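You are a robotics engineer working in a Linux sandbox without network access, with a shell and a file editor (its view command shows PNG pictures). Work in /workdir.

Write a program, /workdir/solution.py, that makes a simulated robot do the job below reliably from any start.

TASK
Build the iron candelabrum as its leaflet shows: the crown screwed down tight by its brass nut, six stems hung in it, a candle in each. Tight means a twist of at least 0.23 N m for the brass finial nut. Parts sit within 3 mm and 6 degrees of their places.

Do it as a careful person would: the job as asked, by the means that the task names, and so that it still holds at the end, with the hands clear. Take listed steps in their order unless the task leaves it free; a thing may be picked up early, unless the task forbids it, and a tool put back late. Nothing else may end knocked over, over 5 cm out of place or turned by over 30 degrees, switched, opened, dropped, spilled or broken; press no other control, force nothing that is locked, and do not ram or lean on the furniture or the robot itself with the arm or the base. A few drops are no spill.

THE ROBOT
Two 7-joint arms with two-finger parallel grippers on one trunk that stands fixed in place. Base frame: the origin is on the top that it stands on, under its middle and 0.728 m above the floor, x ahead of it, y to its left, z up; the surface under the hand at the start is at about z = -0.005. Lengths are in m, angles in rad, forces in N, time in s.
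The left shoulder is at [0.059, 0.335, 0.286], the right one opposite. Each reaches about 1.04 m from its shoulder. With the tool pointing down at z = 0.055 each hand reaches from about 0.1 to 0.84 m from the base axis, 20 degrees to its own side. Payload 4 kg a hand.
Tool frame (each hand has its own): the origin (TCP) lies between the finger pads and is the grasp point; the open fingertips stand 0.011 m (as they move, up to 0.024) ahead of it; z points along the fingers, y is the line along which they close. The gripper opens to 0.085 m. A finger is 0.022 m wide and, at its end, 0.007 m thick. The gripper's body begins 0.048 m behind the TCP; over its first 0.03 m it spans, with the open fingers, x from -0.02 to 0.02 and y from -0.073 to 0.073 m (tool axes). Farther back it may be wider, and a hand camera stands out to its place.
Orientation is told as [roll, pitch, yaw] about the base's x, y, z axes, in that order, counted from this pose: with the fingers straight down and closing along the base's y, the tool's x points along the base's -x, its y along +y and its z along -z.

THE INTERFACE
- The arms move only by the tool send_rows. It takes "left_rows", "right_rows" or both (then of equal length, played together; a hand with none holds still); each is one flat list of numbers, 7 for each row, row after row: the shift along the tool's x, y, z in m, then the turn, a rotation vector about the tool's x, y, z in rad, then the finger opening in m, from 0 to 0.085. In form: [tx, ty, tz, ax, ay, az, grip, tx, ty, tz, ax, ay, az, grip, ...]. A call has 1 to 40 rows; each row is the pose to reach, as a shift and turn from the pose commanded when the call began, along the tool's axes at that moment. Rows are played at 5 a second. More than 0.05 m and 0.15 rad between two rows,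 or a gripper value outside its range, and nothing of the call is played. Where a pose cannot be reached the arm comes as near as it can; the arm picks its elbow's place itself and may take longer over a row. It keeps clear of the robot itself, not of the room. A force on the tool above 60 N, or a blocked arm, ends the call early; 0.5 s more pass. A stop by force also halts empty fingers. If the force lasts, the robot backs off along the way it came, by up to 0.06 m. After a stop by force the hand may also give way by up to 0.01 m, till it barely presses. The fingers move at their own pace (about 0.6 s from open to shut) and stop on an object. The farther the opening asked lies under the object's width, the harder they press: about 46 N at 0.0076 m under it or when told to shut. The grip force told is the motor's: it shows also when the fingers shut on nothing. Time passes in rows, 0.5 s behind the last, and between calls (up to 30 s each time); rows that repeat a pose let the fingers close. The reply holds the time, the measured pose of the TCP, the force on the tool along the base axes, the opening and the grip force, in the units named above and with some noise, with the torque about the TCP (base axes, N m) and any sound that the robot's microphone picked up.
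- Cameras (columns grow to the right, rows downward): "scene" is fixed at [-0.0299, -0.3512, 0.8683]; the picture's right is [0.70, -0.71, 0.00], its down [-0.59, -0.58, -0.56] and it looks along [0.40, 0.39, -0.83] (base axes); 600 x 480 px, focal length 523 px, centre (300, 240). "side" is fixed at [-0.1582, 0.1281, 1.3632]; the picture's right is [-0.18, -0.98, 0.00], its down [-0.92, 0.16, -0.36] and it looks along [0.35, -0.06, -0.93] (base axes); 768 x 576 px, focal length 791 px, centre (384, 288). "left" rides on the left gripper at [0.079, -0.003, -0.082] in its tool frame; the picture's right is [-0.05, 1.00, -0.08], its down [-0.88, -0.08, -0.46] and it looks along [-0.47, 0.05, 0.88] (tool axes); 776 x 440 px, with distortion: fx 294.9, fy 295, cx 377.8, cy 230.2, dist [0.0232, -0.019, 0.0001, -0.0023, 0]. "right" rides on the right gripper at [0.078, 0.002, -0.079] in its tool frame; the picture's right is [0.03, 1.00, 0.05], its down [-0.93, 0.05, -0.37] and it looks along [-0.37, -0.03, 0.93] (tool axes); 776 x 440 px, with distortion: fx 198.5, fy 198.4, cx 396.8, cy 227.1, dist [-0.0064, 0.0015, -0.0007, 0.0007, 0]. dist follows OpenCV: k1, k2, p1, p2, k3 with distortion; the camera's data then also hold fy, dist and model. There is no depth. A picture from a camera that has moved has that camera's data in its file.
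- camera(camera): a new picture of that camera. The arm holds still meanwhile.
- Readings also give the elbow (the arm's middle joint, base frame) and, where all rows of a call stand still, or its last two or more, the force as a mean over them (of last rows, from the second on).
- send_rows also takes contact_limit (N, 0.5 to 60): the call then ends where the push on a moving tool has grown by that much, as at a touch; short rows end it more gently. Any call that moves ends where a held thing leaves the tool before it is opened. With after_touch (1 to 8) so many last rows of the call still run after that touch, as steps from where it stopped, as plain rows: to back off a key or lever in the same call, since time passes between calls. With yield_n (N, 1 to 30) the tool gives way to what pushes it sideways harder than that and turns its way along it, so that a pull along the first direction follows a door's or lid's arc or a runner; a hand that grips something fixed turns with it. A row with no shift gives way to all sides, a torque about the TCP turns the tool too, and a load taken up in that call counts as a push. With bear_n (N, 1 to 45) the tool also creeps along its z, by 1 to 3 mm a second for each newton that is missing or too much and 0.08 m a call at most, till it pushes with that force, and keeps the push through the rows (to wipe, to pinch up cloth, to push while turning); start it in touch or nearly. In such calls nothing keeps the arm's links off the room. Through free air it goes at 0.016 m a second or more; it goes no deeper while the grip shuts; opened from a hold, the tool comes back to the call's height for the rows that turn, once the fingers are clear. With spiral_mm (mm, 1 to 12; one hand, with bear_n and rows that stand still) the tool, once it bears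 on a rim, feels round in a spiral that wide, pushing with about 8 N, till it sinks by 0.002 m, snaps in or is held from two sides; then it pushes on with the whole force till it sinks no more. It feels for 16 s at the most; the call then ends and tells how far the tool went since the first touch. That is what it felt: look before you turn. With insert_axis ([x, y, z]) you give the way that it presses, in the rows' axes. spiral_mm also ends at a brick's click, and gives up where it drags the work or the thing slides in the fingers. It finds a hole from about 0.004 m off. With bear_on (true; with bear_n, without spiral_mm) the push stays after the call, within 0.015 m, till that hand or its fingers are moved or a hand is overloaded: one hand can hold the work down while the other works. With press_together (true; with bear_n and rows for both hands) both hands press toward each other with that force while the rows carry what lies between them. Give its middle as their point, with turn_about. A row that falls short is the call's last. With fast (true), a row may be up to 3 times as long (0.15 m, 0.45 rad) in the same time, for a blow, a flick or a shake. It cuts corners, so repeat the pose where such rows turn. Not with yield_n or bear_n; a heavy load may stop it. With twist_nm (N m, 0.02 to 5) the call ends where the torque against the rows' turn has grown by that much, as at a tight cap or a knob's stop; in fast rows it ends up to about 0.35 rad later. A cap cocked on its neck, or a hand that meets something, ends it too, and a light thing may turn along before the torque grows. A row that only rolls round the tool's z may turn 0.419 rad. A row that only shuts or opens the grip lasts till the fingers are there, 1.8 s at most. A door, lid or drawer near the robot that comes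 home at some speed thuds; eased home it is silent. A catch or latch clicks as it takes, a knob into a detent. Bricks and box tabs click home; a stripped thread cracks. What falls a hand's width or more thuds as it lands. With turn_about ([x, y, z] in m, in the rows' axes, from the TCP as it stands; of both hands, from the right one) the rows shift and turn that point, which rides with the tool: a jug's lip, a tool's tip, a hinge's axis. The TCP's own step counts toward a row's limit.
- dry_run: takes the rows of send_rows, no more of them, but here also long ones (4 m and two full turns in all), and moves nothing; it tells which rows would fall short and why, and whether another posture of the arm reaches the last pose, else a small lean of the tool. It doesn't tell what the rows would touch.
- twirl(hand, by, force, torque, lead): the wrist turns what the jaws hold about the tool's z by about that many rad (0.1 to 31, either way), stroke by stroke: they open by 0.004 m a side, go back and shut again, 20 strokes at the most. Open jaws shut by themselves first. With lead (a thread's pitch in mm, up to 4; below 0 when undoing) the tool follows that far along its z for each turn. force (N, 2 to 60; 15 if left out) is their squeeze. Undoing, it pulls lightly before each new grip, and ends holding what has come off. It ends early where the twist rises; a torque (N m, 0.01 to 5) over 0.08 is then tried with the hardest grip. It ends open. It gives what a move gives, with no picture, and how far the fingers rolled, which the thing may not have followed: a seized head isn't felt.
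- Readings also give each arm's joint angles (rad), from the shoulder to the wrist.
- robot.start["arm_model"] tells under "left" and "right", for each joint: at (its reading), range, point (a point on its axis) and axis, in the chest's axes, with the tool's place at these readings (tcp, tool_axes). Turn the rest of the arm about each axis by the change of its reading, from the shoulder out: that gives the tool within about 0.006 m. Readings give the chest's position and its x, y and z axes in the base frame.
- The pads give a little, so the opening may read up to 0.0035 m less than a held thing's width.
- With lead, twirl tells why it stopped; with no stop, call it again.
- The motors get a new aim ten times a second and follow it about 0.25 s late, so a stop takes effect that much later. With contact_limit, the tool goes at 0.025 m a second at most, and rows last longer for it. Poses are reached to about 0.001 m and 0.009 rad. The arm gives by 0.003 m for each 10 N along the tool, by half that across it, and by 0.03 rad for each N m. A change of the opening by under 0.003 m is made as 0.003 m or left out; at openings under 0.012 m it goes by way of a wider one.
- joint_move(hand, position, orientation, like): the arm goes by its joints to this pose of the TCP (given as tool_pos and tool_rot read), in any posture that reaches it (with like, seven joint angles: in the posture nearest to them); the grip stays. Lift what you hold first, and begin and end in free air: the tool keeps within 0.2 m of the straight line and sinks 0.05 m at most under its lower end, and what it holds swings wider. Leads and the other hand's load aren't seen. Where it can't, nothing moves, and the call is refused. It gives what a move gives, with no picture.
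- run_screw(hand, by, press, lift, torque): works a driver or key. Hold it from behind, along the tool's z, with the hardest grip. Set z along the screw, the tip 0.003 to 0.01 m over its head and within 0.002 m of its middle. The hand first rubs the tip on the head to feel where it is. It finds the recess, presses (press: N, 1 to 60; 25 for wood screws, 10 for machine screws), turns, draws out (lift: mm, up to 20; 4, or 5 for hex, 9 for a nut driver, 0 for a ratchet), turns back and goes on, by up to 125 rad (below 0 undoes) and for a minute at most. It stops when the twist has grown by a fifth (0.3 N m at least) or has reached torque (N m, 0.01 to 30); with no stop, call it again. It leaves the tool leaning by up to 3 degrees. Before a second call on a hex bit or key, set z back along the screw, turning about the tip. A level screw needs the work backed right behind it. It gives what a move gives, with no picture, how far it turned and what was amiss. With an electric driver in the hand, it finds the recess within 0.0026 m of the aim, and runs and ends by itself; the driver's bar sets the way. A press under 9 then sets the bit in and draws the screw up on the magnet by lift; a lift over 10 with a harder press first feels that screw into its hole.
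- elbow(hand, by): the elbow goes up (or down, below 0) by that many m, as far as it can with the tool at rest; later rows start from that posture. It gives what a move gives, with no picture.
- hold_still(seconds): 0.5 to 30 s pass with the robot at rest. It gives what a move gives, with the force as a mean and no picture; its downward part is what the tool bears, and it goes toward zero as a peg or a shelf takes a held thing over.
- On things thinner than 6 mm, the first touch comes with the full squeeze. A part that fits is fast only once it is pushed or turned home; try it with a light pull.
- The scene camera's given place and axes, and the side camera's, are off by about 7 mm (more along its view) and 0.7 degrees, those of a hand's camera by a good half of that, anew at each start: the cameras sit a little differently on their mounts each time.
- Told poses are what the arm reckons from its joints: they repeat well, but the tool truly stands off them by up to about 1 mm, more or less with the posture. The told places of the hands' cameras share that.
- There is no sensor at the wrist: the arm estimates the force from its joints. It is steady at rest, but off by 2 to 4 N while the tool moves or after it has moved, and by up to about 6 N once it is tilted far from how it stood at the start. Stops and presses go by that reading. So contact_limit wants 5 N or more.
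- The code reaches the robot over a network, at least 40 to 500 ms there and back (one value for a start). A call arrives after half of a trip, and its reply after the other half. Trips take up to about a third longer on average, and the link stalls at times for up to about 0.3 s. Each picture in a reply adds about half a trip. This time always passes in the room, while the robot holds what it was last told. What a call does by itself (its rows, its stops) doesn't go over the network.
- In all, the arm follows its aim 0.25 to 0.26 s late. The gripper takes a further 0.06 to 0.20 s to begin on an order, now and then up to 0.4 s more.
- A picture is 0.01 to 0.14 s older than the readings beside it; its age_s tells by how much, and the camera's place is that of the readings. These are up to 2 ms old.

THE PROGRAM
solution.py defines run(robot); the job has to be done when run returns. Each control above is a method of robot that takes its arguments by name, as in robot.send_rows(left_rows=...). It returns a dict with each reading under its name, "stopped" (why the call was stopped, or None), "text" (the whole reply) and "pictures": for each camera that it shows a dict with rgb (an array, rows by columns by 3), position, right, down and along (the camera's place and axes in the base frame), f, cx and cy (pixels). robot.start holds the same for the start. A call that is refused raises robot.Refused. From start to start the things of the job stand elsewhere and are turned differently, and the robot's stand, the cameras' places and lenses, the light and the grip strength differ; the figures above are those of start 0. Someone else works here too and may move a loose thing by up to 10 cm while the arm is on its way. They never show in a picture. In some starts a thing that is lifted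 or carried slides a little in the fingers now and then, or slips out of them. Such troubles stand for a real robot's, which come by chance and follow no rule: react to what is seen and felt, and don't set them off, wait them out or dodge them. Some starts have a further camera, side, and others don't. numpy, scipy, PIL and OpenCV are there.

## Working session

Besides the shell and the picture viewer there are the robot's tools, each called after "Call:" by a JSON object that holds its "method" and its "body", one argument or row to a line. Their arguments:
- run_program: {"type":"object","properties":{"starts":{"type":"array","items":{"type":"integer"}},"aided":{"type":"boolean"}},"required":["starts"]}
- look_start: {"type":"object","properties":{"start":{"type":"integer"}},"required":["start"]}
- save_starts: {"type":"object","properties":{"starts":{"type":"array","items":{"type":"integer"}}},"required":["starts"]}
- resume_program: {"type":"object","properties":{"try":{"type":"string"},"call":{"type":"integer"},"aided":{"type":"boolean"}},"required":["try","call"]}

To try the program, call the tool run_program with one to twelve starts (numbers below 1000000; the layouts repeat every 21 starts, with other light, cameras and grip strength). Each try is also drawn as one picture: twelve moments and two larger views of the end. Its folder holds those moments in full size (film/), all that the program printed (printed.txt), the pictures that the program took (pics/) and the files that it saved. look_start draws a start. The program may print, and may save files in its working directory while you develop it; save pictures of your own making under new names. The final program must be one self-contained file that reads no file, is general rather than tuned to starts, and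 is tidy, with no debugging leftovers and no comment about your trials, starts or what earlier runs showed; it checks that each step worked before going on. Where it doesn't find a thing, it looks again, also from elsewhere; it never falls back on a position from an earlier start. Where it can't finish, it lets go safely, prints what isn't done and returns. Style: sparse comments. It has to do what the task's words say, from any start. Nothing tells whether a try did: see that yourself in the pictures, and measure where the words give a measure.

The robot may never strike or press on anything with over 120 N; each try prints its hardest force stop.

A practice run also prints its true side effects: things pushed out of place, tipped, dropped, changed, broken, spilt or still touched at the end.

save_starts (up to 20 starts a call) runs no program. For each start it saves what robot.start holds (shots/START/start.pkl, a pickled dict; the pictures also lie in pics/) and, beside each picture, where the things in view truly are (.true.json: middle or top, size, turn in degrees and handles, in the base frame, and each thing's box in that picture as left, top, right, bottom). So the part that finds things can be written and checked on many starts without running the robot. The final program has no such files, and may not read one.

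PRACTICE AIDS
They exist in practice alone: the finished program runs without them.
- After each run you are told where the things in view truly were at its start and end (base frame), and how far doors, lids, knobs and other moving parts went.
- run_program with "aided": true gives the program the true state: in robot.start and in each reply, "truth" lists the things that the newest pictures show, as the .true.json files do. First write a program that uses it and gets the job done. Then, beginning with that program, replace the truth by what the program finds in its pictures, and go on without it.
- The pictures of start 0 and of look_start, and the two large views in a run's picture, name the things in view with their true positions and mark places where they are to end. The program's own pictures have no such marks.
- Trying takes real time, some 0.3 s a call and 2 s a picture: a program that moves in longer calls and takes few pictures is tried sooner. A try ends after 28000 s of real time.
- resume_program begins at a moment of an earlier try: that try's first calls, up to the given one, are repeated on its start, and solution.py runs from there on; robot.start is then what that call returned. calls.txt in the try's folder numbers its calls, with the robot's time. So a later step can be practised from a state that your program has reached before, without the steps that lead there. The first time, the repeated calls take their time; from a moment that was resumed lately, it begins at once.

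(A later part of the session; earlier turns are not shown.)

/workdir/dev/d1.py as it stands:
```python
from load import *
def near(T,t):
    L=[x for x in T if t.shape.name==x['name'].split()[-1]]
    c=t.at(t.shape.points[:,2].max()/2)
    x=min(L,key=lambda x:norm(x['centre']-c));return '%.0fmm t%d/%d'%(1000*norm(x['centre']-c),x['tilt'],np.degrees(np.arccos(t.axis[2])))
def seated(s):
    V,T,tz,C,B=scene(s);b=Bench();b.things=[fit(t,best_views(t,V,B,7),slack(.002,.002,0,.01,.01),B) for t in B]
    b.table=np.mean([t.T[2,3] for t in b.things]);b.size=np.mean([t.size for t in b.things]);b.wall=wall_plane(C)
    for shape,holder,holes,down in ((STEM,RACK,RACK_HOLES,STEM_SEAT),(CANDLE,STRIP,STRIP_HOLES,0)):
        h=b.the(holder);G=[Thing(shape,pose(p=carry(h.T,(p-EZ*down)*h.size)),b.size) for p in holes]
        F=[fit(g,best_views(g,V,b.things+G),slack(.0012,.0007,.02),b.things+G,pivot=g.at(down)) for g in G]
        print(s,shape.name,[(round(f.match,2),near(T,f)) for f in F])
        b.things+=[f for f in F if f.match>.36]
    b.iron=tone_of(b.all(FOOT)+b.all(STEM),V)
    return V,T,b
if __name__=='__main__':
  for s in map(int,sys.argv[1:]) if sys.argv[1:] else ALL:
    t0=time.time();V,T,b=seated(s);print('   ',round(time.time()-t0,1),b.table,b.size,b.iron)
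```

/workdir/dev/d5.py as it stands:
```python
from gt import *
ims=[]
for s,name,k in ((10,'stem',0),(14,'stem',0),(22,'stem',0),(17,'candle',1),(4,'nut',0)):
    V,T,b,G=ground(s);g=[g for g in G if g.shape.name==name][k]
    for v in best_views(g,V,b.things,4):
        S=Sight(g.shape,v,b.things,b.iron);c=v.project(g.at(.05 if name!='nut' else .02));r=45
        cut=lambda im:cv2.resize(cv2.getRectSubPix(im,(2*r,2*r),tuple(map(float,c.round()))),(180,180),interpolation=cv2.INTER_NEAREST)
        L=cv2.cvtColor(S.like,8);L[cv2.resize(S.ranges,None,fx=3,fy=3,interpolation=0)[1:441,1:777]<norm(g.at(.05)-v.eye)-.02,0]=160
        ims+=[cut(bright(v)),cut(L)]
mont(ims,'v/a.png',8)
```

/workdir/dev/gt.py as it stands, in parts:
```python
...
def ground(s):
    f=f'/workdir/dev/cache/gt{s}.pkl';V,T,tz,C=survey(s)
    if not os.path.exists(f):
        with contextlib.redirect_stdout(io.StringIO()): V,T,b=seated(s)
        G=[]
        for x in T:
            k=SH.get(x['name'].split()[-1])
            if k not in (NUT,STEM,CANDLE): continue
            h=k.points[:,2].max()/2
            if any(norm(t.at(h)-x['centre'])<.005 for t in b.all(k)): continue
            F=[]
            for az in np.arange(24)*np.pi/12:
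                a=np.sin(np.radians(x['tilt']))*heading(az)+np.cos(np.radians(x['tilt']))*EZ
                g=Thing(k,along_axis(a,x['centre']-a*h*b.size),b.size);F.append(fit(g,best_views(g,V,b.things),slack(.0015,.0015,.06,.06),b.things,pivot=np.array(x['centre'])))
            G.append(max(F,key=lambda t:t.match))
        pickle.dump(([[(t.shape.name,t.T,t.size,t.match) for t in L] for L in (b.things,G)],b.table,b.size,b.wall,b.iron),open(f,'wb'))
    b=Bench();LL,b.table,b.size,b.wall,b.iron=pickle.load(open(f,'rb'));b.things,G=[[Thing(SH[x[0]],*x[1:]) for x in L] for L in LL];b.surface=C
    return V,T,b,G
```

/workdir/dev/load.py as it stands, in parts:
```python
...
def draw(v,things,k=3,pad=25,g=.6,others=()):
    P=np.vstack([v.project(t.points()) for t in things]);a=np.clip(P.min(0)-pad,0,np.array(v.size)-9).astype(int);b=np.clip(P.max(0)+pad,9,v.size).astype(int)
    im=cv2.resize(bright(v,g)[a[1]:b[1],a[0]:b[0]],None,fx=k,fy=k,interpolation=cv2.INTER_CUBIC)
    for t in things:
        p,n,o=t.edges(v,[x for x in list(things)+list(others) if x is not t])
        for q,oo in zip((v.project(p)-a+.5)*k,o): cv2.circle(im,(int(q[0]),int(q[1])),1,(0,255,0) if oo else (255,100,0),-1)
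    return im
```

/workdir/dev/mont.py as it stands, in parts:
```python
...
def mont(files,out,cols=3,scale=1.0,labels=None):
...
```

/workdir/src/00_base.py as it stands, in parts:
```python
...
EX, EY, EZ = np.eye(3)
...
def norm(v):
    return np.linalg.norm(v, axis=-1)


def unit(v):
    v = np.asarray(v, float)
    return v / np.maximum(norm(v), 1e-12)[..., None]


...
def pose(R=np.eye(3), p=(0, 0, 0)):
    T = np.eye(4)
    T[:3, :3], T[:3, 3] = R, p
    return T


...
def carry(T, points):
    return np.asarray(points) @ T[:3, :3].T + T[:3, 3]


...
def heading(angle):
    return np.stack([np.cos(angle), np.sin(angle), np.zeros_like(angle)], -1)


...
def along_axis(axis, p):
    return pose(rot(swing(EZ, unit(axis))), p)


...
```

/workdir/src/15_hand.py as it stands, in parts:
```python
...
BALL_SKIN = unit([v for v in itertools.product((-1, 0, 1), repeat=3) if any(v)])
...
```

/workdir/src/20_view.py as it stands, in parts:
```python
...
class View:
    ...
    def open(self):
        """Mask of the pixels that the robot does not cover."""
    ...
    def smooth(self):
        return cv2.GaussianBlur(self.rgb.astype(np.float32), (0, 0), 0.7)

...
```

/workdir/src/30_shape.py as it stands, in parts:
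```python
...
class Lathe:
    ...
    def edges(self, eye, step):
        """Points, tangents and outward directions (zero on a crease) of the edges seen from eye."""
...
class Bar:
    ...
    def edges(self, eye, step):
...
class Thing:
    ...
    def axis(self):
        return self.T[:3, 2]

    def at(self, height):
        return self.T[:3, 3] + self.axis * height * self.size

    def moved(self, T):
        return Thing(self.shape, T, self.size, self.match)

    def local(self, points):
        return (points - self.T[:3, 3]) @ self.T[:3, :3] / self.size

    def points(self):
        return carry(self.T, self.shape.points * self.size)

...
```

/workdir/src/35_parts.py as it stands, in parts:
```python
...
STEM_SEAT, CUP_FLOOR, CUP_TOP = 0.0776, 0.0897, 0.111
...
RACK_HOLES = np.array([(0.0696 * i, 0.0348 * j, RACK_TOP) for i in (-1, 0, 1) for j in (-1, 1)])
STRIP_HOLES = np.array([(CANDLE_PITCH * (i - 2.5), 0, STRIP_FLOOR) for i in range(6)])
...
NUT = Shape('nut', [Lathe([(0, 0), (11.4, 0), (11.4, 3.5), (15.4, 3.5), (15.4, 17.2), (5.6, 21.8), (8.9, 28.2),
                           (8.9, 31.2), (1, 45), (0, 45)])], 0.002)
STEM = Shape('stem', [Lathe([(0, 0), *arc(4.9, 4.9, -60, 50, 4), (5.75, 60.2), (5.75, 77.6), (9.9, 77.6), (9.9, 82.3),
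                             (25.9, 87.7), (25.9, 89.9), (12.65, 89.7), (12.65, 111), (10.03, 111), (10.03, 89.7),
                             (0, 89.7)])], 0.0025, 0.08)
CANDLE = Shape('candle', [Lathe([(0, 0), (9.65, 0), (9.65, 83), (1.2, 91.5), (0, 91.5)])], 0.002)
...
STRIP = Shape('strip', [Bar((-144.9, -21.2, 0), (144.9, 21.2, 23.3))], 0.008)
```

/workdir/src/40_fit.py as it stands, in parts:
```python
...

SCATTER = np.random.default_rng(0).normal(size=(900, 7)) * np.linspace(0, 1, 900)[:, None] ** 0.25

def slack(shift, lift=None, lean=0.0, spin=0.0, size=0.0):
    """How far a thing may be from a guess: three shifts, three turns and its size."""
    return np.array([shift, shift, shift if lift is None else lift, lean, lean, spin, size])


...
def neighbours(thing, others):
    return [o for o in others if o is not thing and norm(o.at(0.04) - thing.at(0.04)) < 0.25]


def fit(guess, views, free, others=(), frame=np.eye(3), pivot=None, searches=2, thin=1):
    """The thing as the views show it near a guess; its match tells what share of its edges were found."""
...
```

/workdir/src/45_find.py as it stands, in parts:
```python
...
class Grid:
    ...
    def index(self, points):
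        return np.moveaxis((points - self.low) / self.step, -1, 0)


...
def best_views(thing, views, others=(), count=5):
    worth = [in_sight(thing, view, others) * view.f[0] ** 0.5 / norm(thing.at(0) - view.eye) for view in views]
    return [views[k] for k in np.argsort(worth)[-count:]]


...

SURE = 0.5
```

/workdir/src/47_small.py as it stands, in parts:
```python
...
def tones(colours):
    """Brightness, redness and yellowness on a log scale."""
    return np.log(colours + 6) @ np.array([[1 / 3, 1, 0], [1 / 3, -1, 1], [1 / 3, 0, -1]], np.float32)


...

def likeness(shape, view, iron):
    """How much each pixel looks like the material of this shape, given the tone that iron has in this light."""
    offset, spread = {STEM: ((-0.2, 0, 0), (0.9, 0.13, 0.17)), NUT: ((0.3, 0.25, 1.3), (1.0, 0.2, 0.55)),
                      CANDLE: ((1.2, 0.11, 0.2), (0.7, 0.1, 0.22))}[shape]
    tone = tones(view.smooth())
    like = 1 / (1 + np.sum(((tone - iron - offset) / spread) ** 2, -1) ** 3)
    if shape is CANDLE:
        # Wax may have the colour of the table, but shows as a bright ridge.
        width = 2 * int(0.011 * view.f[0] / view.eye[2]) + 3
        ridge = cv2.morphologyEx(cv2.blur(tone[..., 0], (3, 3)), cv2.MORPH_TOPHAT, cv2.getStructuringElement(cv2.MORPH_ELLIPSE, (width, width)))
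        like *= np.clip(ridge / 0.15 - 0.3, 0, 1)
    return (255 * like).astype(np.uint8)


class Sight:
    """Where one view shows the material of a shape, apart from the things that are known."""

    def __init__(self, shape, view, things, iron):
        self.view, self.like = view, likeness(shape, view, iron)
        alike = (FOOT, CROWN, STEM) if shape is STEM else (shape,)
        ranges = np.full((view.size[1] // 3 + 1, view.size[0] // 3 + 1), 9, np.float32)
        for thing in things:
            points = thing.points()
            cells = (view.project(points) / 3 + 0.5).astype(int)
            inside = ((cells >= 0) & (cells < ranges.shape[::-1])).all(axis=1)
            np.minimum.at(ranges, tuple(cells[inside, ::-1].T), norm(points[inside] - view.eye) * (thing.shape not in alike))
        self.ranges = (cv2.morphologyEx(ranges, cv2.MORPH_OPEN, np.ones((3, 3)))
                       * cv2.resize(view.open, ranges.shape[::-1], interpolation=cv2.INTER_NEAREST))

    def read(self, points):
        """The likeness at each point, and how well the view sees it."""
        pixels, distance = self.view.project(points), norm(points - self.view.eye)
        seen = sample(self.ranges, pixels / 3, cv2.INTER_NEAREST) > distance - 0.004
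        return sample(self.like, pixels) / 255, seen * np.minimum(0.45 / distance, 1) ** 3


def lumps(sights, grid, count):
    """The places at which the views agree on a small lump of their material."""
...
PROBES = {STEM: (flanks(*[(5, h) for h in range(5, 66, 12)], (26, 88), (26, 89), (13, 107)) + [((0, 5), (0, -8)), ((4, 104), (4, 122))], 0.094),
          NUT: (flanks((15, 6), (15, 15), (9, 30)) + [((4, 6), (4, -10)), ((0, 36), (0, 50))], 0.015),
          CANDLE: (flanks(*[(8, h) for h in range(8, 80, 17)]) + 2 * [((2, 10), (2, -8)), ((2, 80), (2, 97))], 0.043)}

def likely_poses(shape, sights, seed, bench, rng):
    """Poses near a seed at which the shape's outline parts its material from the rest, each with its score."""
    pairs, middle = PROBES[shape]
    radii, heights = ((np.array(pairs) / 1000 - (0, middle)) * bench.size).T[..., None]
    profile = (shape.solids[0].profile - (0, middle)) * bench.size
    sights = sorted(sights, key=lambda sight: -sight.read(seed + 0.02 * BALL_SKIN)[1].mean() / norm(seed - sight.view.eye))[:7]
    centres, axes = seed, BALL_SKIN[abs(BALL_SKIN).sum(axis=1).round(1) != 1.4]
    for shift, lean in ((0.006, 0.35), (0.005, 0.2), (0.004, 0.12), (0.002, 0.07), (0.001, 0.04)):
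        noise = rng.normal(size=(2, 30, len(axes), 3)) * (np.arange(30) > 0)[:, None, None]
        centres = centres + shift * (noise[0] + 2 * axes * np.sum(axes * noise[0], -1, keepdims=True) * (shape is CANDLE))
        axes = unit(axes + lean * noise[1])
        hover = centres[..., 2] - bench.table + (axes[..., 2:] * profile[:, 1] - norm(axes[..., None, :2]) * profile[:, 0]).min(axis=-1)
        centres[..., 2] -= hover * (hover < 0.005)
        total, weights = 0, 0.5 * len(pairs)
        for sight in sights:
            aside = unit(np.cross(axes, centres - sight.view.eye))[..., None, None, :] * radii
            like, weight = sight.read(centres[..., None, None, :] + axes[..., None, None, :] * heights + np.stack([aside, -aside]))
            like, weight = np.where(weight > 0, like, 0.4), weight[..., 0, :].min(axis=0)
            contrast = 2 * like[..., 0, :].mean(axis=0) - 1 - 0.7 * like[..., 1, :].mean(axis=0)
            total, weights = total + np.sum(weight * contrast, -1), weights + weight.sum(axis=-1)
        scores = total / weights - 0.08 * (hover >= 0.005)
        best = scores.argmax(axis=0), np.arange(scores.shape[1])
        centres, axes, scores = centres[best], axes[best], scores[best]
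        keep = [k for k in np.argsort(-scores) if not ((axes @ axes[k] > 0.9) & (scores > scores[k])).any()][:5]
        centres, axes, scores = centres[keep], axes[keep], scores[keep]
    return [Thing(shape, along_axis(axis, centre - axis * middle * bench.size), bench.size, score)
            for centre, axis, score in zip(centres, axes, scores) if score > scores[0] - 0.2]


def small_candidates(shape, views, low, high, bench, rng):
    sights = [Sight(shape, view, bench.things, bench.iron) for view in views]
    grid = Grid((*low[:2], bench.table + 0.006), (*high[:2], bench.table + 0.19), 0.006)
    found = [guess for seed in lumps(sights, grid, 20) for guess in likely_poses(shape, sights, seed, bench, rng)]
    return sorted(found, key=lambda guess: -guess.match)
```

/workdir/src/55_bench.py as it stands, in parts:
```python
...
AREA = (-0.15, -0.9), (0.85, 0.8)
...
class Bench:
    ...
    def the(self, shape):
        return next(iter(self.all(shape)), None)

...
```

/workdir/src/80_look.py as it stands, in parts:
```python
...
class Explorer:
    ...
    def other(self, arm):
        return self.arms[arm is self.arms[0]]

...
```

```bash
cd /workdir && python - <<'E'
p='/workdir/src/47_small.py';s=open(p).read()
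a,b=s.index('def likeness'),s.index('class Sight')
s=s[:a]+'''# Each material's tone beside that of iron, how its hue goes with its brightness, and its spread.
MATERIALS = {STEM: ((-0.2, 0.04, 0.11), (0, -0.08, -0.11), (0.45, 0.06, 0.15)),
             NUT: ((0.35, 0.22, 1.0), (0, -0.19, -0.66), (0.45, 0.055, 0.24)),
             CANDLE: ((1.1, 0.06, 0.17), (0, -0.14, -0.21), (0.42, 0.04, 0.08))}


def likeness(shape, view):
    """How likely each pixel shows this shape's material rather than anything else in the view."""
    offset, slope, spread = np.array(MATERIALS[shape], np.float32)
    tone = tones(view.smooth()) - view.mount.iron - offset
    cells = np.clip((tone - tone[..., :1] * slope) / spread * 3 + 15.5, 0, 30).astype(np.int32) @ (31 ** 2, 31, 1)
    common = ndimage.gaussian_filter(np.bincount(cells[view.open > 0], minlength=31 ** 3).reshape(31, 31, 31) / cells.size, 1)
    wanted = np.exp(-0.5 * np.sum(((np.indices(common.shape) - 15) / 3) ** 2, axis=0))
    like = (wanted / (wanted + wanted.sum() * common * (0.05 if shape is CANDLE else 1) + 0.01)).ravel()[cells]
    if shape is CANDLE:
        # Wax may have the colour of the table, but shows as a bright ridge.
        width = 2 * int(0.012 * view.f[0] / view.eye[2]) + 3
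        ridge = cv2.morphologyEx(cv2.blur(tone[..., 0], (3, 3)), cv2.MORPH_TOPHAT, cv2.getStructuringElement(cv2.MORPH_ELLIPSE, (width, width)))
        like *= np.clip(ridge / 0.15 - 0.3, 0, 1)
    return (255 * like).astype(np.uint8)


'''+s[b:]
s=s.replace("def __init__(self, shape, view, things, iron):","def __init__(self, shape, view, things):").replace("likeness(shape, view, iron)","likeness(shape, view)").replace("bench.things, bench.iron)","bench.things)")
open(p,'w').write(s)
E
sed -i 's/,b.things,b.iron)/,b.things)/' dev/d4.py dev/d5.py
sed -i 's/^    return V,T,b,G/    for m in {v.mount for v in V}: m.iron=tone_of(b.all(FOOT)+b.all(STEM),[v for v in V if v.mount is m])\n    return V,T,b,G/' dev/gt.py
python dev/d5.py & python dev/d4.py nsc; wait
```

```text
10 nut 2.3 t89 m0.42 seed#0 7mm -> #0 0.74 || false [0.49, 0.48]
10 stem 2.7 t76 m0.64 seed#1 16mm -> MISS | t75 m0.57 seed#0 8mm -> #0 0.51 || false [0.28, 0.26]
4 nut 2.0 t90 m0.45 seed#0 5mm -> #0 0.68 || false [0.26, 0.23]
4 stem 2.3 t2 m0.64 seed#2 11mm -> MISS | t75 m0.64 seed#0 7mm -> #0 0.48 | t75 m0.62 seed#1 5mm -> #1 0.37 || false [0.3, 0.28]
7 nut 1.5 t89 m0.47 seed#0 2mm -> #0 0.72 || false [0.35, 0.08]
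7 stem 2.0 t75 m0.65 seed#0 7mm -> #0 0.46 || false [0.26, 0.21]
17 nut 1.6 t89 m0.45 seed#0 5mm -> #2 0.77 || false [0.39, 0.28]
17 stem 2.1 t60 m0.58 seed#0 14mm -> #0 0.46 || false [0.28, 0.13]
17 candle 2.0 t10 m0.64 seed#1 40mm -> MISS | t114 m0.72 seed#0 6mm -> #0 0.84 || false [0.46, 0.38]
12 nut 2.0 t90 m0.48 seed#0 6mm -> #0 0.76 || false [0.37, 0.34]
12 stem 2.4 t60 m0.61 seed#0 7mm -> MISS | t76 m0.61 seed#1 7mm -> #0 0.42 || false [0.19, 0.16]
12 candle 2.6 t23 m0.62 seed#6 8mm -> #9 0.33 || false [0.41, 0.4]
22 nut 2.1 t90 m0.50 seed#0 2mm -> #0 0.80 || false [0.41, 0.36]
22 stem 2.8 t1 m0.65 seed#1 12mm -> MISS | t75 m0.71 seed#0 8mm -> #0 0.53 || false [0.27, 0.25]
15 nut 1.9 t89 m0.45 seed#0 10mm -> #0 0.72 || false [0.35, 0.35]
15 stem 2.4 t60 m0.56 seed#0 7mm -> #0 0.39 | t75 m0.58 seed#1 10mm -> #7 0.29 | t75 m0.57 seed#2 19mm -> #1 0.37 | t76 m0.46 seed#3 11mm -> MISS || false [0.36, 0.32]
15 candle 2.4 t15 m0.49 seed#0 36mm -> #4 0.31 | t13 m0.53 seed#1 36mm -> #23 0.20 || false [0.34, 0.34]
6 nut 2.3 t90 m0.35 seed#0 7mm -> #1 0.60 || false [0.35, 0.35]
6 stem 2.8 t76 m0.66 seed#1 10mm -> #0 0.32 | t1 m0.64 seed#0 7mm -> MISS || false [0.27, 0.2]
19 nut 2.1 t90 m0.51 seed#0 3mm -> #0 0.71 || false [0.42, 0.3]
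19 stem 2.4 t75 m0.67 seed#0 10mm -> #13 0.18 | t75 m0.59 seed#1 8mm -> MISS || false [0.3, 0.28]
14 nut 1.8 t89 m0.44 seed#0 4mm -> #0 0.82 || false [0.34, 0.34]
14 stem 2.4 t75 m0.67 seed#1 8mm -> #0 0.54 | t75 m0.67 seed#0 19mm -> #1 0.50 || false [0.24, 0.24]
```

View /workdir/v/a.png

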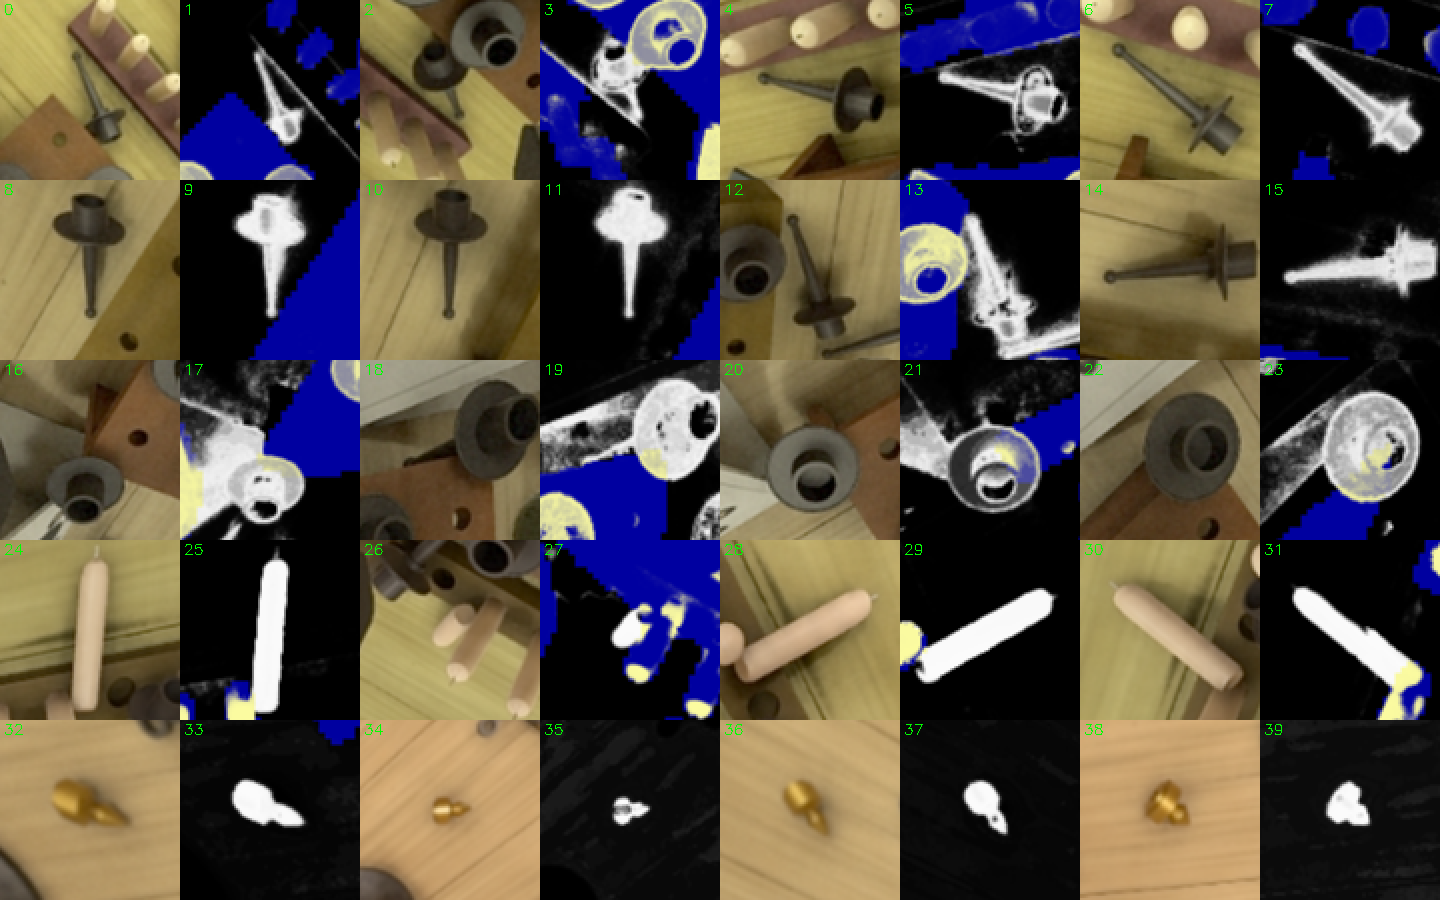

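```bash
cd /workdir && python - <<'E'
p='/workdir/src/47_small.py';s=open(p).read()
s=s[:s.index('def likely_poses')]+'''def outline_scores(sights, centres, axes, pairs):
    """How well the outline at each pose parts the material from the rest."""
    radii, heights = pairs.T[..., None]
    total, weights = 0, 0.5 * len(pairs)
    for sight in sights:
        aside = unit(np.cross(axes, centres - sight.view.eye))[:, None, None] * radii
        like, weight = sight.read(centres[:, None, None] + axes[:, None, None] * heights + np.stack([aside, -aside]))
        like, weight = np.where(weight > 0, like, 0.4).mean(axis=0), weight[:, :, 0].min(axis=0)
        total, weights = total + np.sum(weight * (2 * like[:, 0] - 1 - 0.7 * like[:, 1]), 1), weights + weight.sum(axis=1)
    return total / weights


def likely_poses(shape, sights, seed, table, size, rng):
    """Guesses for a thing at a seed. The search starts mostly from poses whose lower end rests on the table."""
    pairs, middle = PROBES[shape]
    pairs, profile = (np.array(pairs) / 1000 - (0, middle)) * size, (shape.solids[0].profile - (0, middle)) * size
    sights = sorted(sights, key=lambda sight: -sight.read(seed + 0.02 * BALL_SKIN)[1].mean() / norm(seed - sight.view.eye))[:7]
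    rise = np.clip((seed[2] - table - 0.008 + rng.normal(0, 0.006, (900, 1))) / (middle * size), -0.998, 0.998)
    axes = np.vstack([rise * EZ + np.sqrt(1 - rise ** 2) * heading(rng.uniform(0, 2 * np.pi, 900)), unit(rng.normal(size=(600, 3)))])
    centres = seed
    for shift, lean in ((0.005, 0.02), (0.005, 0.1), (0.003, 0.08), (0.0015, 0.04)):
        noise = rng.normal(size=(3, *axes.shape))
        centres, axes = centres + shift * (noise[0] + 2 * axes * noise[1, :, :1] * (shape is CANDLE)), unit(axes + lean * noise[2])
        hover = centres[:, 2] - table + (axes[:, 2:] * profile[:, 1] - norm(axes[:, None, :2]) * profile[:, 0]).min(axis=1)
        centres[:, 2] -= hover * (hover < 0.004)
        scores = outline_scores(sights, centres, axes, pairs) - 0.08 * (hover >= 0.004)
        best = []
        while len(best) < 6 and scores.max() > -1:
            best.append(scores.argmax())
            scores[axes @ axes[best[-1]] > 0.9] = -1
        centres, axes = np.repeat(centres[best], 50, axis=0), np.repeat(axes[best], 50, axis=0)
    guesses = list(zip(centres[::50], axes[::50]))
    if shape is CANDLE:
        guesses = [(centre, way * axis) for centre, axis in guesses[:3] for way in (1, -1)]
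    if abs(seed[2] - table - middle * size) < 0.02:
        guesses.append((np.r_[seed[:2], table + middle * size], EZ))
    return [Thing(shape, along_axis(axis, centre - axis * middle * size), size) for centre, axis in guesses]


def is_possible(thing, things, table):
    """Whether the thing rests on something and is not one of the known things."""
    middle, lowest = thing.points().mean(axis=0), thing.points()[:, 2].min() - table
    if lowest < -0.005 or any(other.shape is thing.shape and norm(other.points().mean(axis=0) - middle) < 0.012 for other in things):
        return False
    return lowest < 0.005 or any(spatial.cKDTree(other.points()).query(thing.points())[0].min() < 0.006 for other in neighbours(thing, things))


def best_fit(guesses, views, free, things, table):
    views = best_views(guesses[0], views, things)
    fits = [fit(guess, views, free, things, thin=2) for guess in guesses]
    best = max(fits, key=lambda thing: thing.match * is_possible(thing, things, table))
    best = fit(best, views, free / 3, things)
    best.match *= is_possible(best, things, table)
    return best


def loose_things(shape, views, low, high, bench, rng):
    """The best fit at each place that shows this shape's material, likeliest first."""
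    sights = [Sight(shape, view, bench.things) for view in views]
    for seed in lumps(sights, Grid((*low[:2], bench.table + 0.006), (*high[:2], bench.table + 0.19), 0.006), 12):
        guesses = likely_poses(shape, sights, seed, bench.table, bench.size, rng)
        yield best_fit(guesses, views, slack(0.003, 0.003, 0.1, 0.1), bench.things, bench.table)


'''
open(p,'w').write(s)
E
cat > dev/d4.py <<'E'
from gt import *
for s in map(int,sys.argv[2:]) if sys.argv[2:] else ALL:
    V,T,b,G=ground(s)
    P=np.vstack([t.points() for t in b.things]);low,high=np.maximum(P.min(0)[:2]-.2,AREA[0]),np.minimum(P.max(0)[:2]+.2,AREA[1])
    for shape in (NUT,STEM,CANDLE):
        L=[g for g in G if g.shape is shape]
        if shape.name[0] not in sys.argv[1] or not L: continue
        t0=time.time();out=[]
        for f in loose_things(shape,V,low,high,b,np.random.default_rng(0)):
            d=min(norm(f.at(0)-g.at(0))+norm(f.at(.06)-g.at(.06)) for g in L)/2
            out.append('%.2f'%f.match+('*%d'%(1000*d) if d<.012 else ''))
            if f.match>.45: b.things.append(f)
        print(s,shape.name,len(L),round(time.time()-t0,1),*out)
E
(python dev/d4.py nsc 10 4 7 17 12 > /tmp/o1 & python dev/d4.py nsc 22 15 6 19 14 > /tmp/o2; wait; cat /tmp/o1 /tmp/o2)
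```

```text
10 nut 1 18.4 0.43 0.25 0.00 0.00 0.00 0.28 0.00 0.31 0.22 0.23 0.24 0.35
10 stem 2 16.7 0.57*0 0.64*0 0.22 0.21 0.23 0.19 0.20 0.24 0.25 0.37 0.25 0.00
4 nut 1 16.7 0.45*0 0.33 0.00 0.00 0.00 0.36 0.00 0.00 0.00 0.00 0.00 0.00
4 stem 3 18.4 0.64*0 0.62*0 0.21 0.24 0.00 0.00 0.22 0.26 0.29 0.00 0.19 0.18
7 nut 1 11.2 0.46*2 0.00 0.00 0.00 0.00 0.22 0.13 0.00 0.11 0.21
7 stem 1 17.6 0.63*0 0.25 0.25 0.00 0.19 0.22 0.00 0.26 0.20 0.00 0.25 0.00
17 nut 1 16.3 0.47*2 0.00 0.00 0.00 0.23 0.15 0.20 0.20 0.23 0.19 0.00 0.23
17 stem 1 15.9 0.57*0 0.25 0.23 0.00 0.22 0.21 0.24 0.31 0.21 0.18 0.14 0.22
17 candle 2 14.2 0.72*0 0.72 0.41 0.28 0.35 0.26 0.67 0.22 0.50 0.49 0.00 0.19
12 nut 1 10.6 0.48*0 0.00 0.00 0.00 0.00 0.00 0.00 0.00 0.00 0.10 0.00 0.00
12 stem 2 15.5 0.61*0 0.60*0 0.27 0.00 0.18 0.21 0.00 0.26 0.00 0.21 0.00 0.00
12 candle 1 9.7 0.54 0.19 0.52 0.32 0.34 0.36 0.51*11 0.17 0.38 0.44 0.38 0.13
22 nut 1 17.4 0.50*0 0.28 0.00 0.00 0.00 0.00 0.28 0.00 0.28 0.00 0.26 0.00
22 stem 2 17.3 0.71*0 0.35 0.29 0.00 0.22 0.00 0.23 0.28 0.24 0.30 0.22 0.30
15 nut 1 15.3 0.45*0 0.00 0.00 0.00 0.16 0.00 0.00 0.00 0.18 0.00 0.00 0.00
15 stem 4 18.5 0.53*0 0.58*0 0.57*0 0.20 0.26 0.24 0.22 0.19 0.17 0.28 0.00 0.21
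15 candle 2 13.8 0.25 0.28 0.25 0.32 0.00 0.00 0.57 0.19 0.00 0.41 0.00 0.00
6 nut 1 17.1 0.36*0 0.18 0.00 0.00 0.15 0.19 0.17 0.30 0.20 0.27 0.25 0.21
6 stem 2 17.9 0.65*0 0.65*0 0.21 0.23 0.22 0.00 0.23 0.00 0.26 0.33 0.19 0.15
19 nut 1 14.3 0.51*0 0.20 0.00 0.20 0.00 0.19 0.24 0.00 0.00 0.00 0.27 0.00
19 stem 2 16.1 0.67*0 0.59*0 0.23 0.22 0.26 0.25 0.00 0.20 0.00 0.28 0.18 0.00
14 nut 1 12.9 0.44*0 0.15 0.00 0.26 0.00 0.17 0.00 0.22 0.21 0.19 0.26 0.29
14 stem 2 14.3 0.67*0 0.67*0 0.24 0.24 0.22 0.00 0.29 0.00 0.28 0.27 0.22 0.00
```

```bash
cd /workdir && cat > dev/d7.py <<'E'
from gt import *
ims=[]
for s in (17,12,15):
    V,T,b,G=ground(s);st=b.the(STRIP)
    for g in G:
        if g.shape is CANDLE:
            p=st.local(g.at(0));h=STRIP_HOLES[norm(STRIP_HOLES-p).argmin()];print(s,((p-h)*1000).round(1),((st.local(g.at(.012))-h)*1000).round(1),st.T[:3,:3].T@g.axis,g.match)
    L=[g for g in G if g.shape is CANDLE or (g.shape is STEM and g.axis[2]>.4)]
    for v in best_views(L[-1],V,b.things,3): 
        im=draw(v,L,4,10,others=b.things);ims.append(cv2.resize(im,None,fx=400/max(im.shape),fy=400/max(im.shape),interpolation=cv2.INTER_AREA))
L=[g for g in G if g.shape is STEM][-1:]
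for v in best_views(L[0],V,b.things,3):
    im=draw(v,L,4,25,others=b.things);ims.append(cv2.resize(im,None,fx=400/max(im.shape),fy=400/max(im.shape),interpolation=cv2.INTER_AREA))
mont(ims,'v/a.png',4)
E
python dev/d7.py
```

```text
17 [-2.4  0.3  2.7] [-0.4  1.  14.5] [0.1678 0.0581 0.9841] 0.6374838647785376
17 [17.2  0.7 37.2] [18.9 11.4 32.2] [ 0.1458  0.8985 -0.414 ] 0.7175798096200304
12 [-3.1 -2.7  6.2] [ 0.3  0.7 17.2] [0.2775 0.2765 0.9201] 0.6200950263426404
15 [-1.9 -2.   4.2] [ 0.4  0.4 15.8] [0.1878 0.1954 0.9626] 0.48703283610951775
15 [ 0.7 -1.6  2.7] [-1.2  0.4 14.4] [-0.1531  0.1656  0.9742] 0.5291571708114121
```

View /workdir/v/a.png

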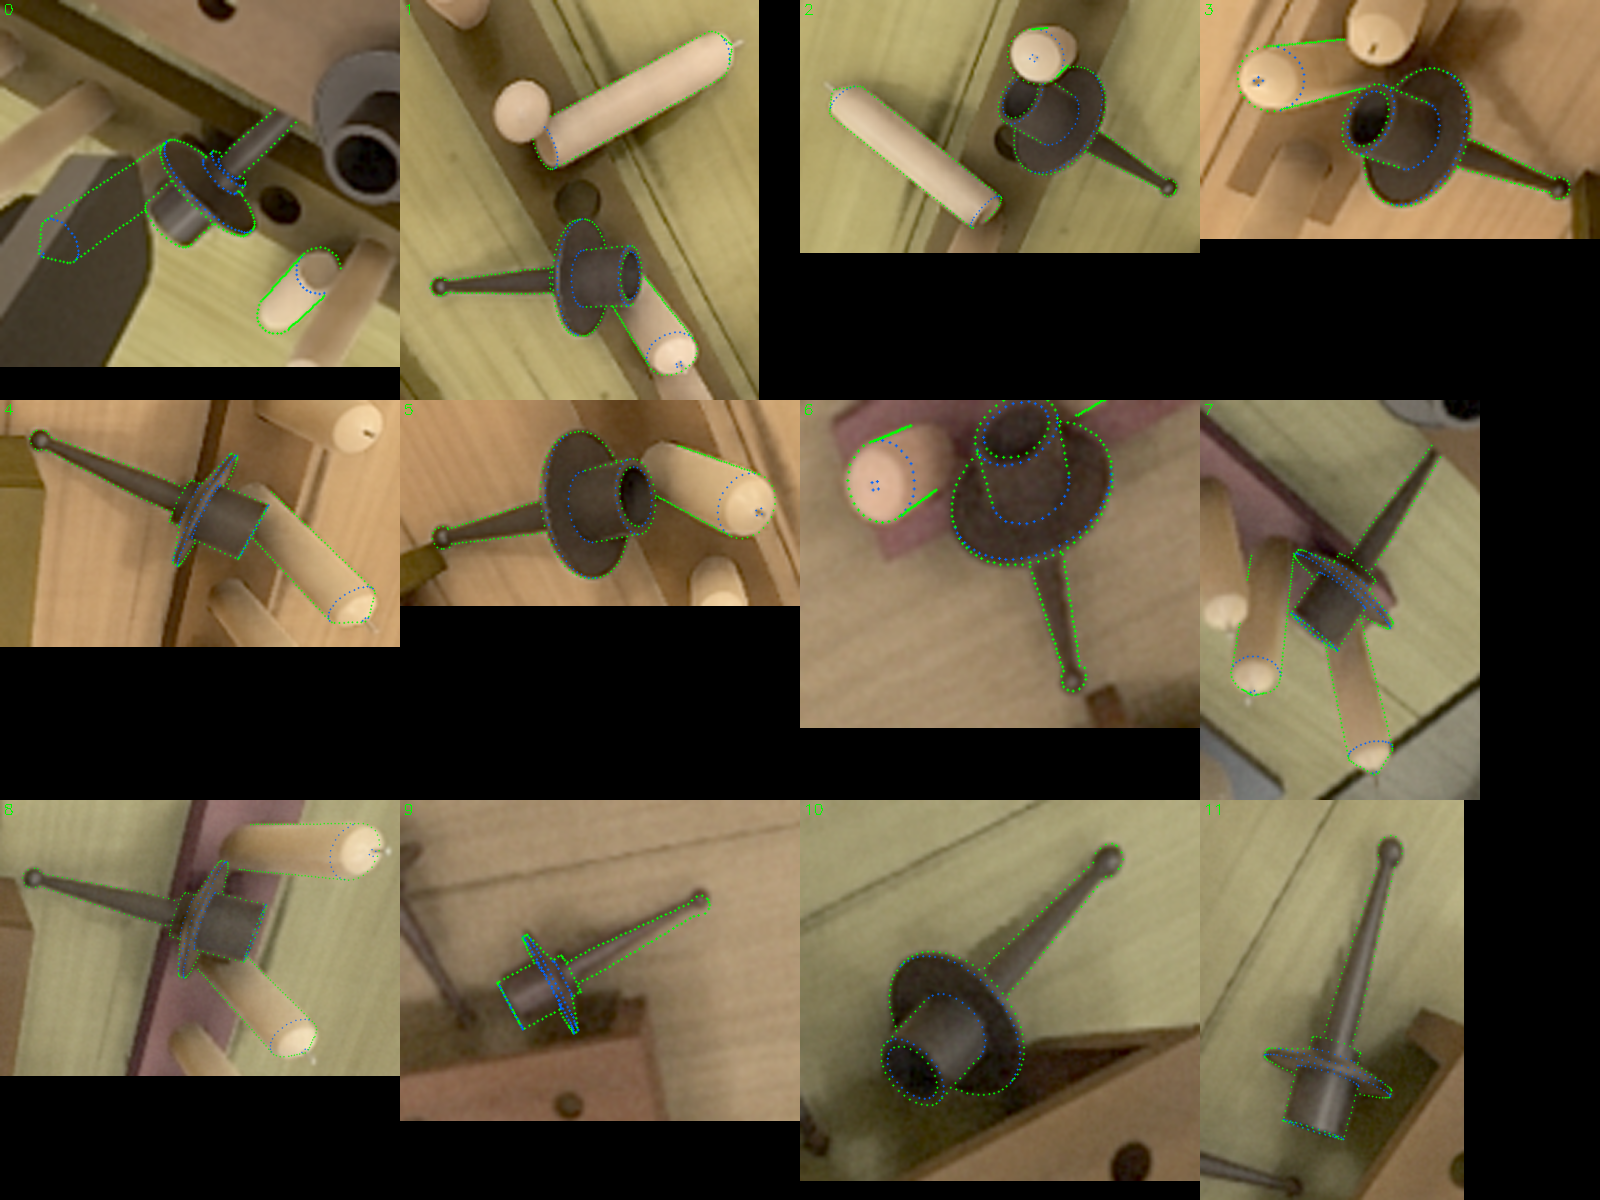

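```bash
cd /workdir && python - <<'E'
p='/workdir/src/47_small.py';s=open(p).read()
s=s[:s.index('def outline_scores')]+'''def is_possible(thing, things, table):
    """Whether the thing rests on something and is not one of the known things."""
    points = thing.points()
    middle, lowest = points.mean(axis=0), points[:, 2].min() - table
    if lowest < -0.005 or any(other.shape is thing.shape and norm(other.points().mean(axis=0) - middle) < 0.014 for other in things):
        return False
    return lowest < 0.005 or any(spatial.cKDTree(other.points()).query(points, distance_upper_bound=0.006)[0].min() < 1
                                 for other in neighbours(thing, things))


def best_fit(guesses, views, free, things, worth=lambda thing: thing.match):
    views = best_views(guesses[0], views, things)
    best = max((fit(guess, views, free, things, guess.T[:3, :3], thin=2) for guess in guesses), key=worth)
    return fit(best, views, free / 3, things, best.T[:3, :3])


class Search:
    """Looks for things of one shape, in any pose, beside those that the bench knows."""

    def __init__(self, shape, views, bench, rng):
        self.shape, self.views, self.bench, self.rng = shape, views, bench, rng
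        self.sights = [Sight(shape, view, bench.things) for view in views]
        pairs, self.bulk = PROBES[shape]
        self.pairs, self.profile = ((spots - (0, self.bulk)) * bench.size for spots in (np.array(pairs) / 1000, shape.solids[0].profile))

    def scores(self, sights, centres, axes):
        """How well the outline at each pose parts the material from the rest."""
        radii, heights = self.pairs.T[..., None]
        total, weights = 0, 0.5 * len(self.pairs)
        for sight in sights:
            aside = unit(np.cross(axes, centres - sight.view.eye))[:, None, None] * radii
            like, weight = sight.read(centres[:, None, None] + axes[:, None, None] * heights + np.stack([aside, -aside]))
            like, weight = np.where(weight > 0, like, 0.5).mean(axis=0), weight[:, :, 0].min(axis=0)
            total, weights = total + np.sum(weight * (1.5 * like[:, 0] - 0.5 - like[:, 1]), 1), weights + weight.sum(axis=1)
        return total / weights

    def guesses(self, sights, seed):
        """Poses for a thing at a seed. The search starts mostly from those whose lower end rests on the table."""
        rng, table, bulk = self.rng, self.bench.table, self.bulk * self.bench.size
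        rise = np.clip((seed[2] - table - 0.008 + rng.normal(0, 0.006, (1000, 1))) / bulk, -0.998, 0.998)
        axes = np.vstack([rise * EZ + np.sqrt(1 - rise ** 2) * heading(rng.uniform(0, 2 * np.pi, 1000)), unit(rng.normal(size=(500, 3)))])
        centres = seed
        for shift, lean in ((0.006, 0.02), (0.006, 0.1), (0.004, 0.08), (0.002, 0.04)):
            noise = rng.normal(size=(3, *axes.shape))
            centres, axes = centres + shift * (noise[0] + 2 * axes * noise[1, :, :1] * (self.shape is CANDLE)), unit(axes + lean * noise[2])
            hover = centres[:, 2] - table + (axes[:, 2:] * self.profile[:, 1] - norm(axes[:, None, :2]) * self.profile[:, 0]).min(axis=1)
            centres[:, 2] -= hover * (hover < 0.004)
            scores = self.scores(sights, centres, axes) - 0.08 * (hover >= 0.004)
            best = []
            while len(best) < 6 and scores.max() > -1:
                best.append(scores.argmax())
                scores[axes @ axes[best[-1]] > 0.9] = -1
            centres, axes = np.repeat(centres[best], 60, axis=0), np.repeat(axes[best], 60, axis=0)
        poses = list(zip(centres[::60], axes[::60]))
        if self.shape is CANDLE:
            poses = [(centre, way * axis) for centre, axis in poses[:3] for way in (1, -1)]
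        if self.shape is STEM and abs(seed[2] - table - bulk) < 0.025:
            centres = np.r_[seed[:2], table + bulk] + rng.normal(0, 0.01, (200, 3)) * (1, 1, 0)
            likes = sum(np.prod(sight.read(centres[:, None] + 0.02 * heading(np.arange(9) * 0.7) - 0.005 * EZ), axis=0) for sight in sights)
            poses.append((centres[likes.sum(axis=1).argmax()], EZ))
        return [Thing(self.shape, along_axis(axis, centre - axis * bulk), self.bench.size) for centre, axis in poses]

    def finds(self, low, high, count=10):
        """The best fit at each place that shows the material, likeliest place first."""
        bench = self.bench
        for seed in lumps(self.sights, Grid((*low[:2], bench.table + 0.006), (*high[:2], bench.table + 0.19), 0.006), count):
            sights = sorted(self.sights, key=lambda sight: -sight.read(seed + 0.02 * BALL_SKIN)[1].mean() / norm(seed - sight.view.eye))[:7]

            def worth(thing):
                colour = self.scores(sights, thing.at(self.bulk)[None], thing.axis[None])[0]
                thing.colour = colour
                return (thing.match + COLOUR_SAYS[self.shape] * (colour - 0.55)) * is_possible(thing, bench.things, bench.table)

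            thing = best_fit(self.guesses(sights, seed), self.views, slack(0.003, 0.004, 0.09), bench.things, worth)
            thing.match = worth(thing)
            yield thing


# How much the colour counts beside the edges.
COLOUR_SAYS = {STEM: 0, NUT: 0.6, CANDLE: 0.6}


def seated(shape, holder, views, things):
    """The things that stand or lean in the holes of the rack or the strip."""
    holes = RACK_HOLES - EZ * STEM_SEAT if shape is STEM else STRIP_HOLES
    guesses = [Thing(shape, pose(p=carry(holder.T, hole * holder.size)), holder.size) for hole in holes]
    found = []
    for guess in guesses:
        others = things + [other for other in guesses if other is not guess]
        thing = fit(guess, best_views(guess, views, others), slack(0.0012, 0.0008, 0.02), others)
        if thing.match < FAIR and shape is CANDLE:
            axes = unit([EZ + lean * heading(2 * np.pi * k / n) for lean, n in ((0.17, 6), (0.36, 12)) for k in range(n)])
            leaning = [guess.moved(along_axis(axis, guess.at(0.0155) - 0.012 * axis)) for axis in axes]
            thing = best_fit(leaning, views, slack(0.0025, 0.002, 0.06), others)
        found.append(thing)
    return [thing for thing in found if thing.match > FAIR]


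'''
open(p,'w').write(s)
p='/workdir/src/45_find.py';s=open(p).read()
s=s.replace("SURE = 0.5\n\n\n","")
open(p,'w').write(s)
p='/workdir/src/40_fit.py';s=open(p).read()
s=s.replace("SCATTER =","SURE, FAIR = 0.5, 0.4\nSCATTER =",1)
open(p,'w').write(s)
E
cat > dev/d4.py <<'E'
from gt import *
for s in map(int,sys.argv[2:]) if sys.argv[2:] else ALL:
    V,T,b,G=ground(s)
    P=np.vstack([t.points() for t in b.things]);low,high=np.maximum(P.min(0)[:2]-.2,AREA[0]),np.minimum(P.max(0)[:2]+.2,AREA[1])
    for shape in (NUT,STEM,CANDLE):
        L=[g for g in G if g.shape is shape]
        if shape.name[0] not in sys.argv[1] or not L: continue
        t0=time.time();out=[]
        D=lambda f:min(norm(f.at(0)-g.at(0))+norm(f.at(.04)-g.at(.04)) for g in L)/2
        if shape is CANDLE:
            b.things=[t for t in b.things if t.shape is not CANDLE];K=seated(CANDLE,b.the(STRIP),V,b.things);b.things+=K
            out+=['%.2f'%f.match+('*%d'%(1000*D(f)) if D(f)<.012 else '') for f in K]+['|']
        for f in Search(shape,V,b,np.random.default_rng(0)).finds(low,high,len(L)+4):
            d=D(f)
            out.append('%.2f(%.1f)'%(f.match,f.colour)+('*%d'%(1000*d) if d<.012 else ''))
            if f.match>.45: b.things.append(f)
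        print(s,shape.name,len(L),round(time.time()-t0,1),*out)
E
(python dev/d4.py nsc 10 4 7 17 12 > /tmp/o1 & python dev/d4.py nsc 22 15 6 19 14 > /tmp/o2; wait; cat /tmp/o1 /tmp/o2)
```

```text
10 nut 1 8.5 0.53(0.7)*0 0.17(0.4) -0.00(0.1) -0.00(0.0) -0.00(0.1)
10 stem 2 10.4 0.57(0.6)*0 0.64(0.4)*0 0.23(-0.0) 0.22(-0.2) 0.22(0.0) 0.25(-0.2)
4 nut 1 7.5 0.54(0.7)*0 -0.05(0.2) -0.00(-0.1) -0.00(-0.1) 0.00(0.3)
4 stem 3 11.3 0.64(0.6)*0 0.62(0.5)*0 0.20(0.3) 0.00(0.1) 0.21(0.2) 0.00(0.1) 0.23(0.2)
7 nut 1 3.5 0.58(0.7)*1 -0.00(0.0) -0.00(-0.1) -0.00(0.2) -0.00(-0.1)
7 stem 1 4.6 0.65(0.6)*0 0.28(0.1) 0.23(-0.0) 0.00(0.1) 0.26(0.1)
17 nut 1 3.8 0.61(0.8)*0 0.00(0.2) -0.00(-0.0) -0.00(0.0) -0.13(0.0)
17 stem 1 4.9 0.58(0.5)*0 0.24(-0.2) 0.17(-0.1) 0.00(-0.1) 0.20(-0.3)
22 nut 1 8.1 0.63(0.8)*0 0.01(0.2) -0.00(-0.1) -0.00(-0.1) 0.00(0.4)
22 stem 2 9.6 0.70(0.6)*0 0.68(0.1)*0 0.25(-0.0) 0.00(0.1) 0.20(-0.1) 0.00(0.1)
15 nut 1 7.3 0.55(0.7)*0 -0.00(0.2) -0.00(0.0) -0.00(0.0) -0.10(0.2)
15 stem 4 12.2 0.56(0.6)*0 0.58(0.4)*0 0.57(0.4)*0 0.46(0.3)*0 0.27(0.1) 0.24(0.0) 0.21(0.2) 0.22(-0.1)Traceback (most recent call last):
  File "/workdir/dev/d4.py", line 11, in <module>
    b.things=[t for t in b.things if t.shape is not CANDLE];K=seated(CANDLE,b.the(STRIP),V,b.things);b.things+=K
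                                                              ~~~~~~^^^^^^^^^^^^^^^^^^^^^^^^^^^^^^^^
TypeError: seated() takes 1 positional argument but 4 were given
Traceback (most recent call last):
  File "/workdir/dev/d4.py", line 11, in <module>
    b.things=[t for t in b.things if t.shape is not CANDLE];K=seated(CANDLE,b.the(STRIP),V,b.things);b.things+=K
                                                              ~~~~~~^^^^^^^^^^^^^^^^^^^^^^^^^^^^^^^^
TypeError: seated() takes 1 positional argument but 4 were given
```

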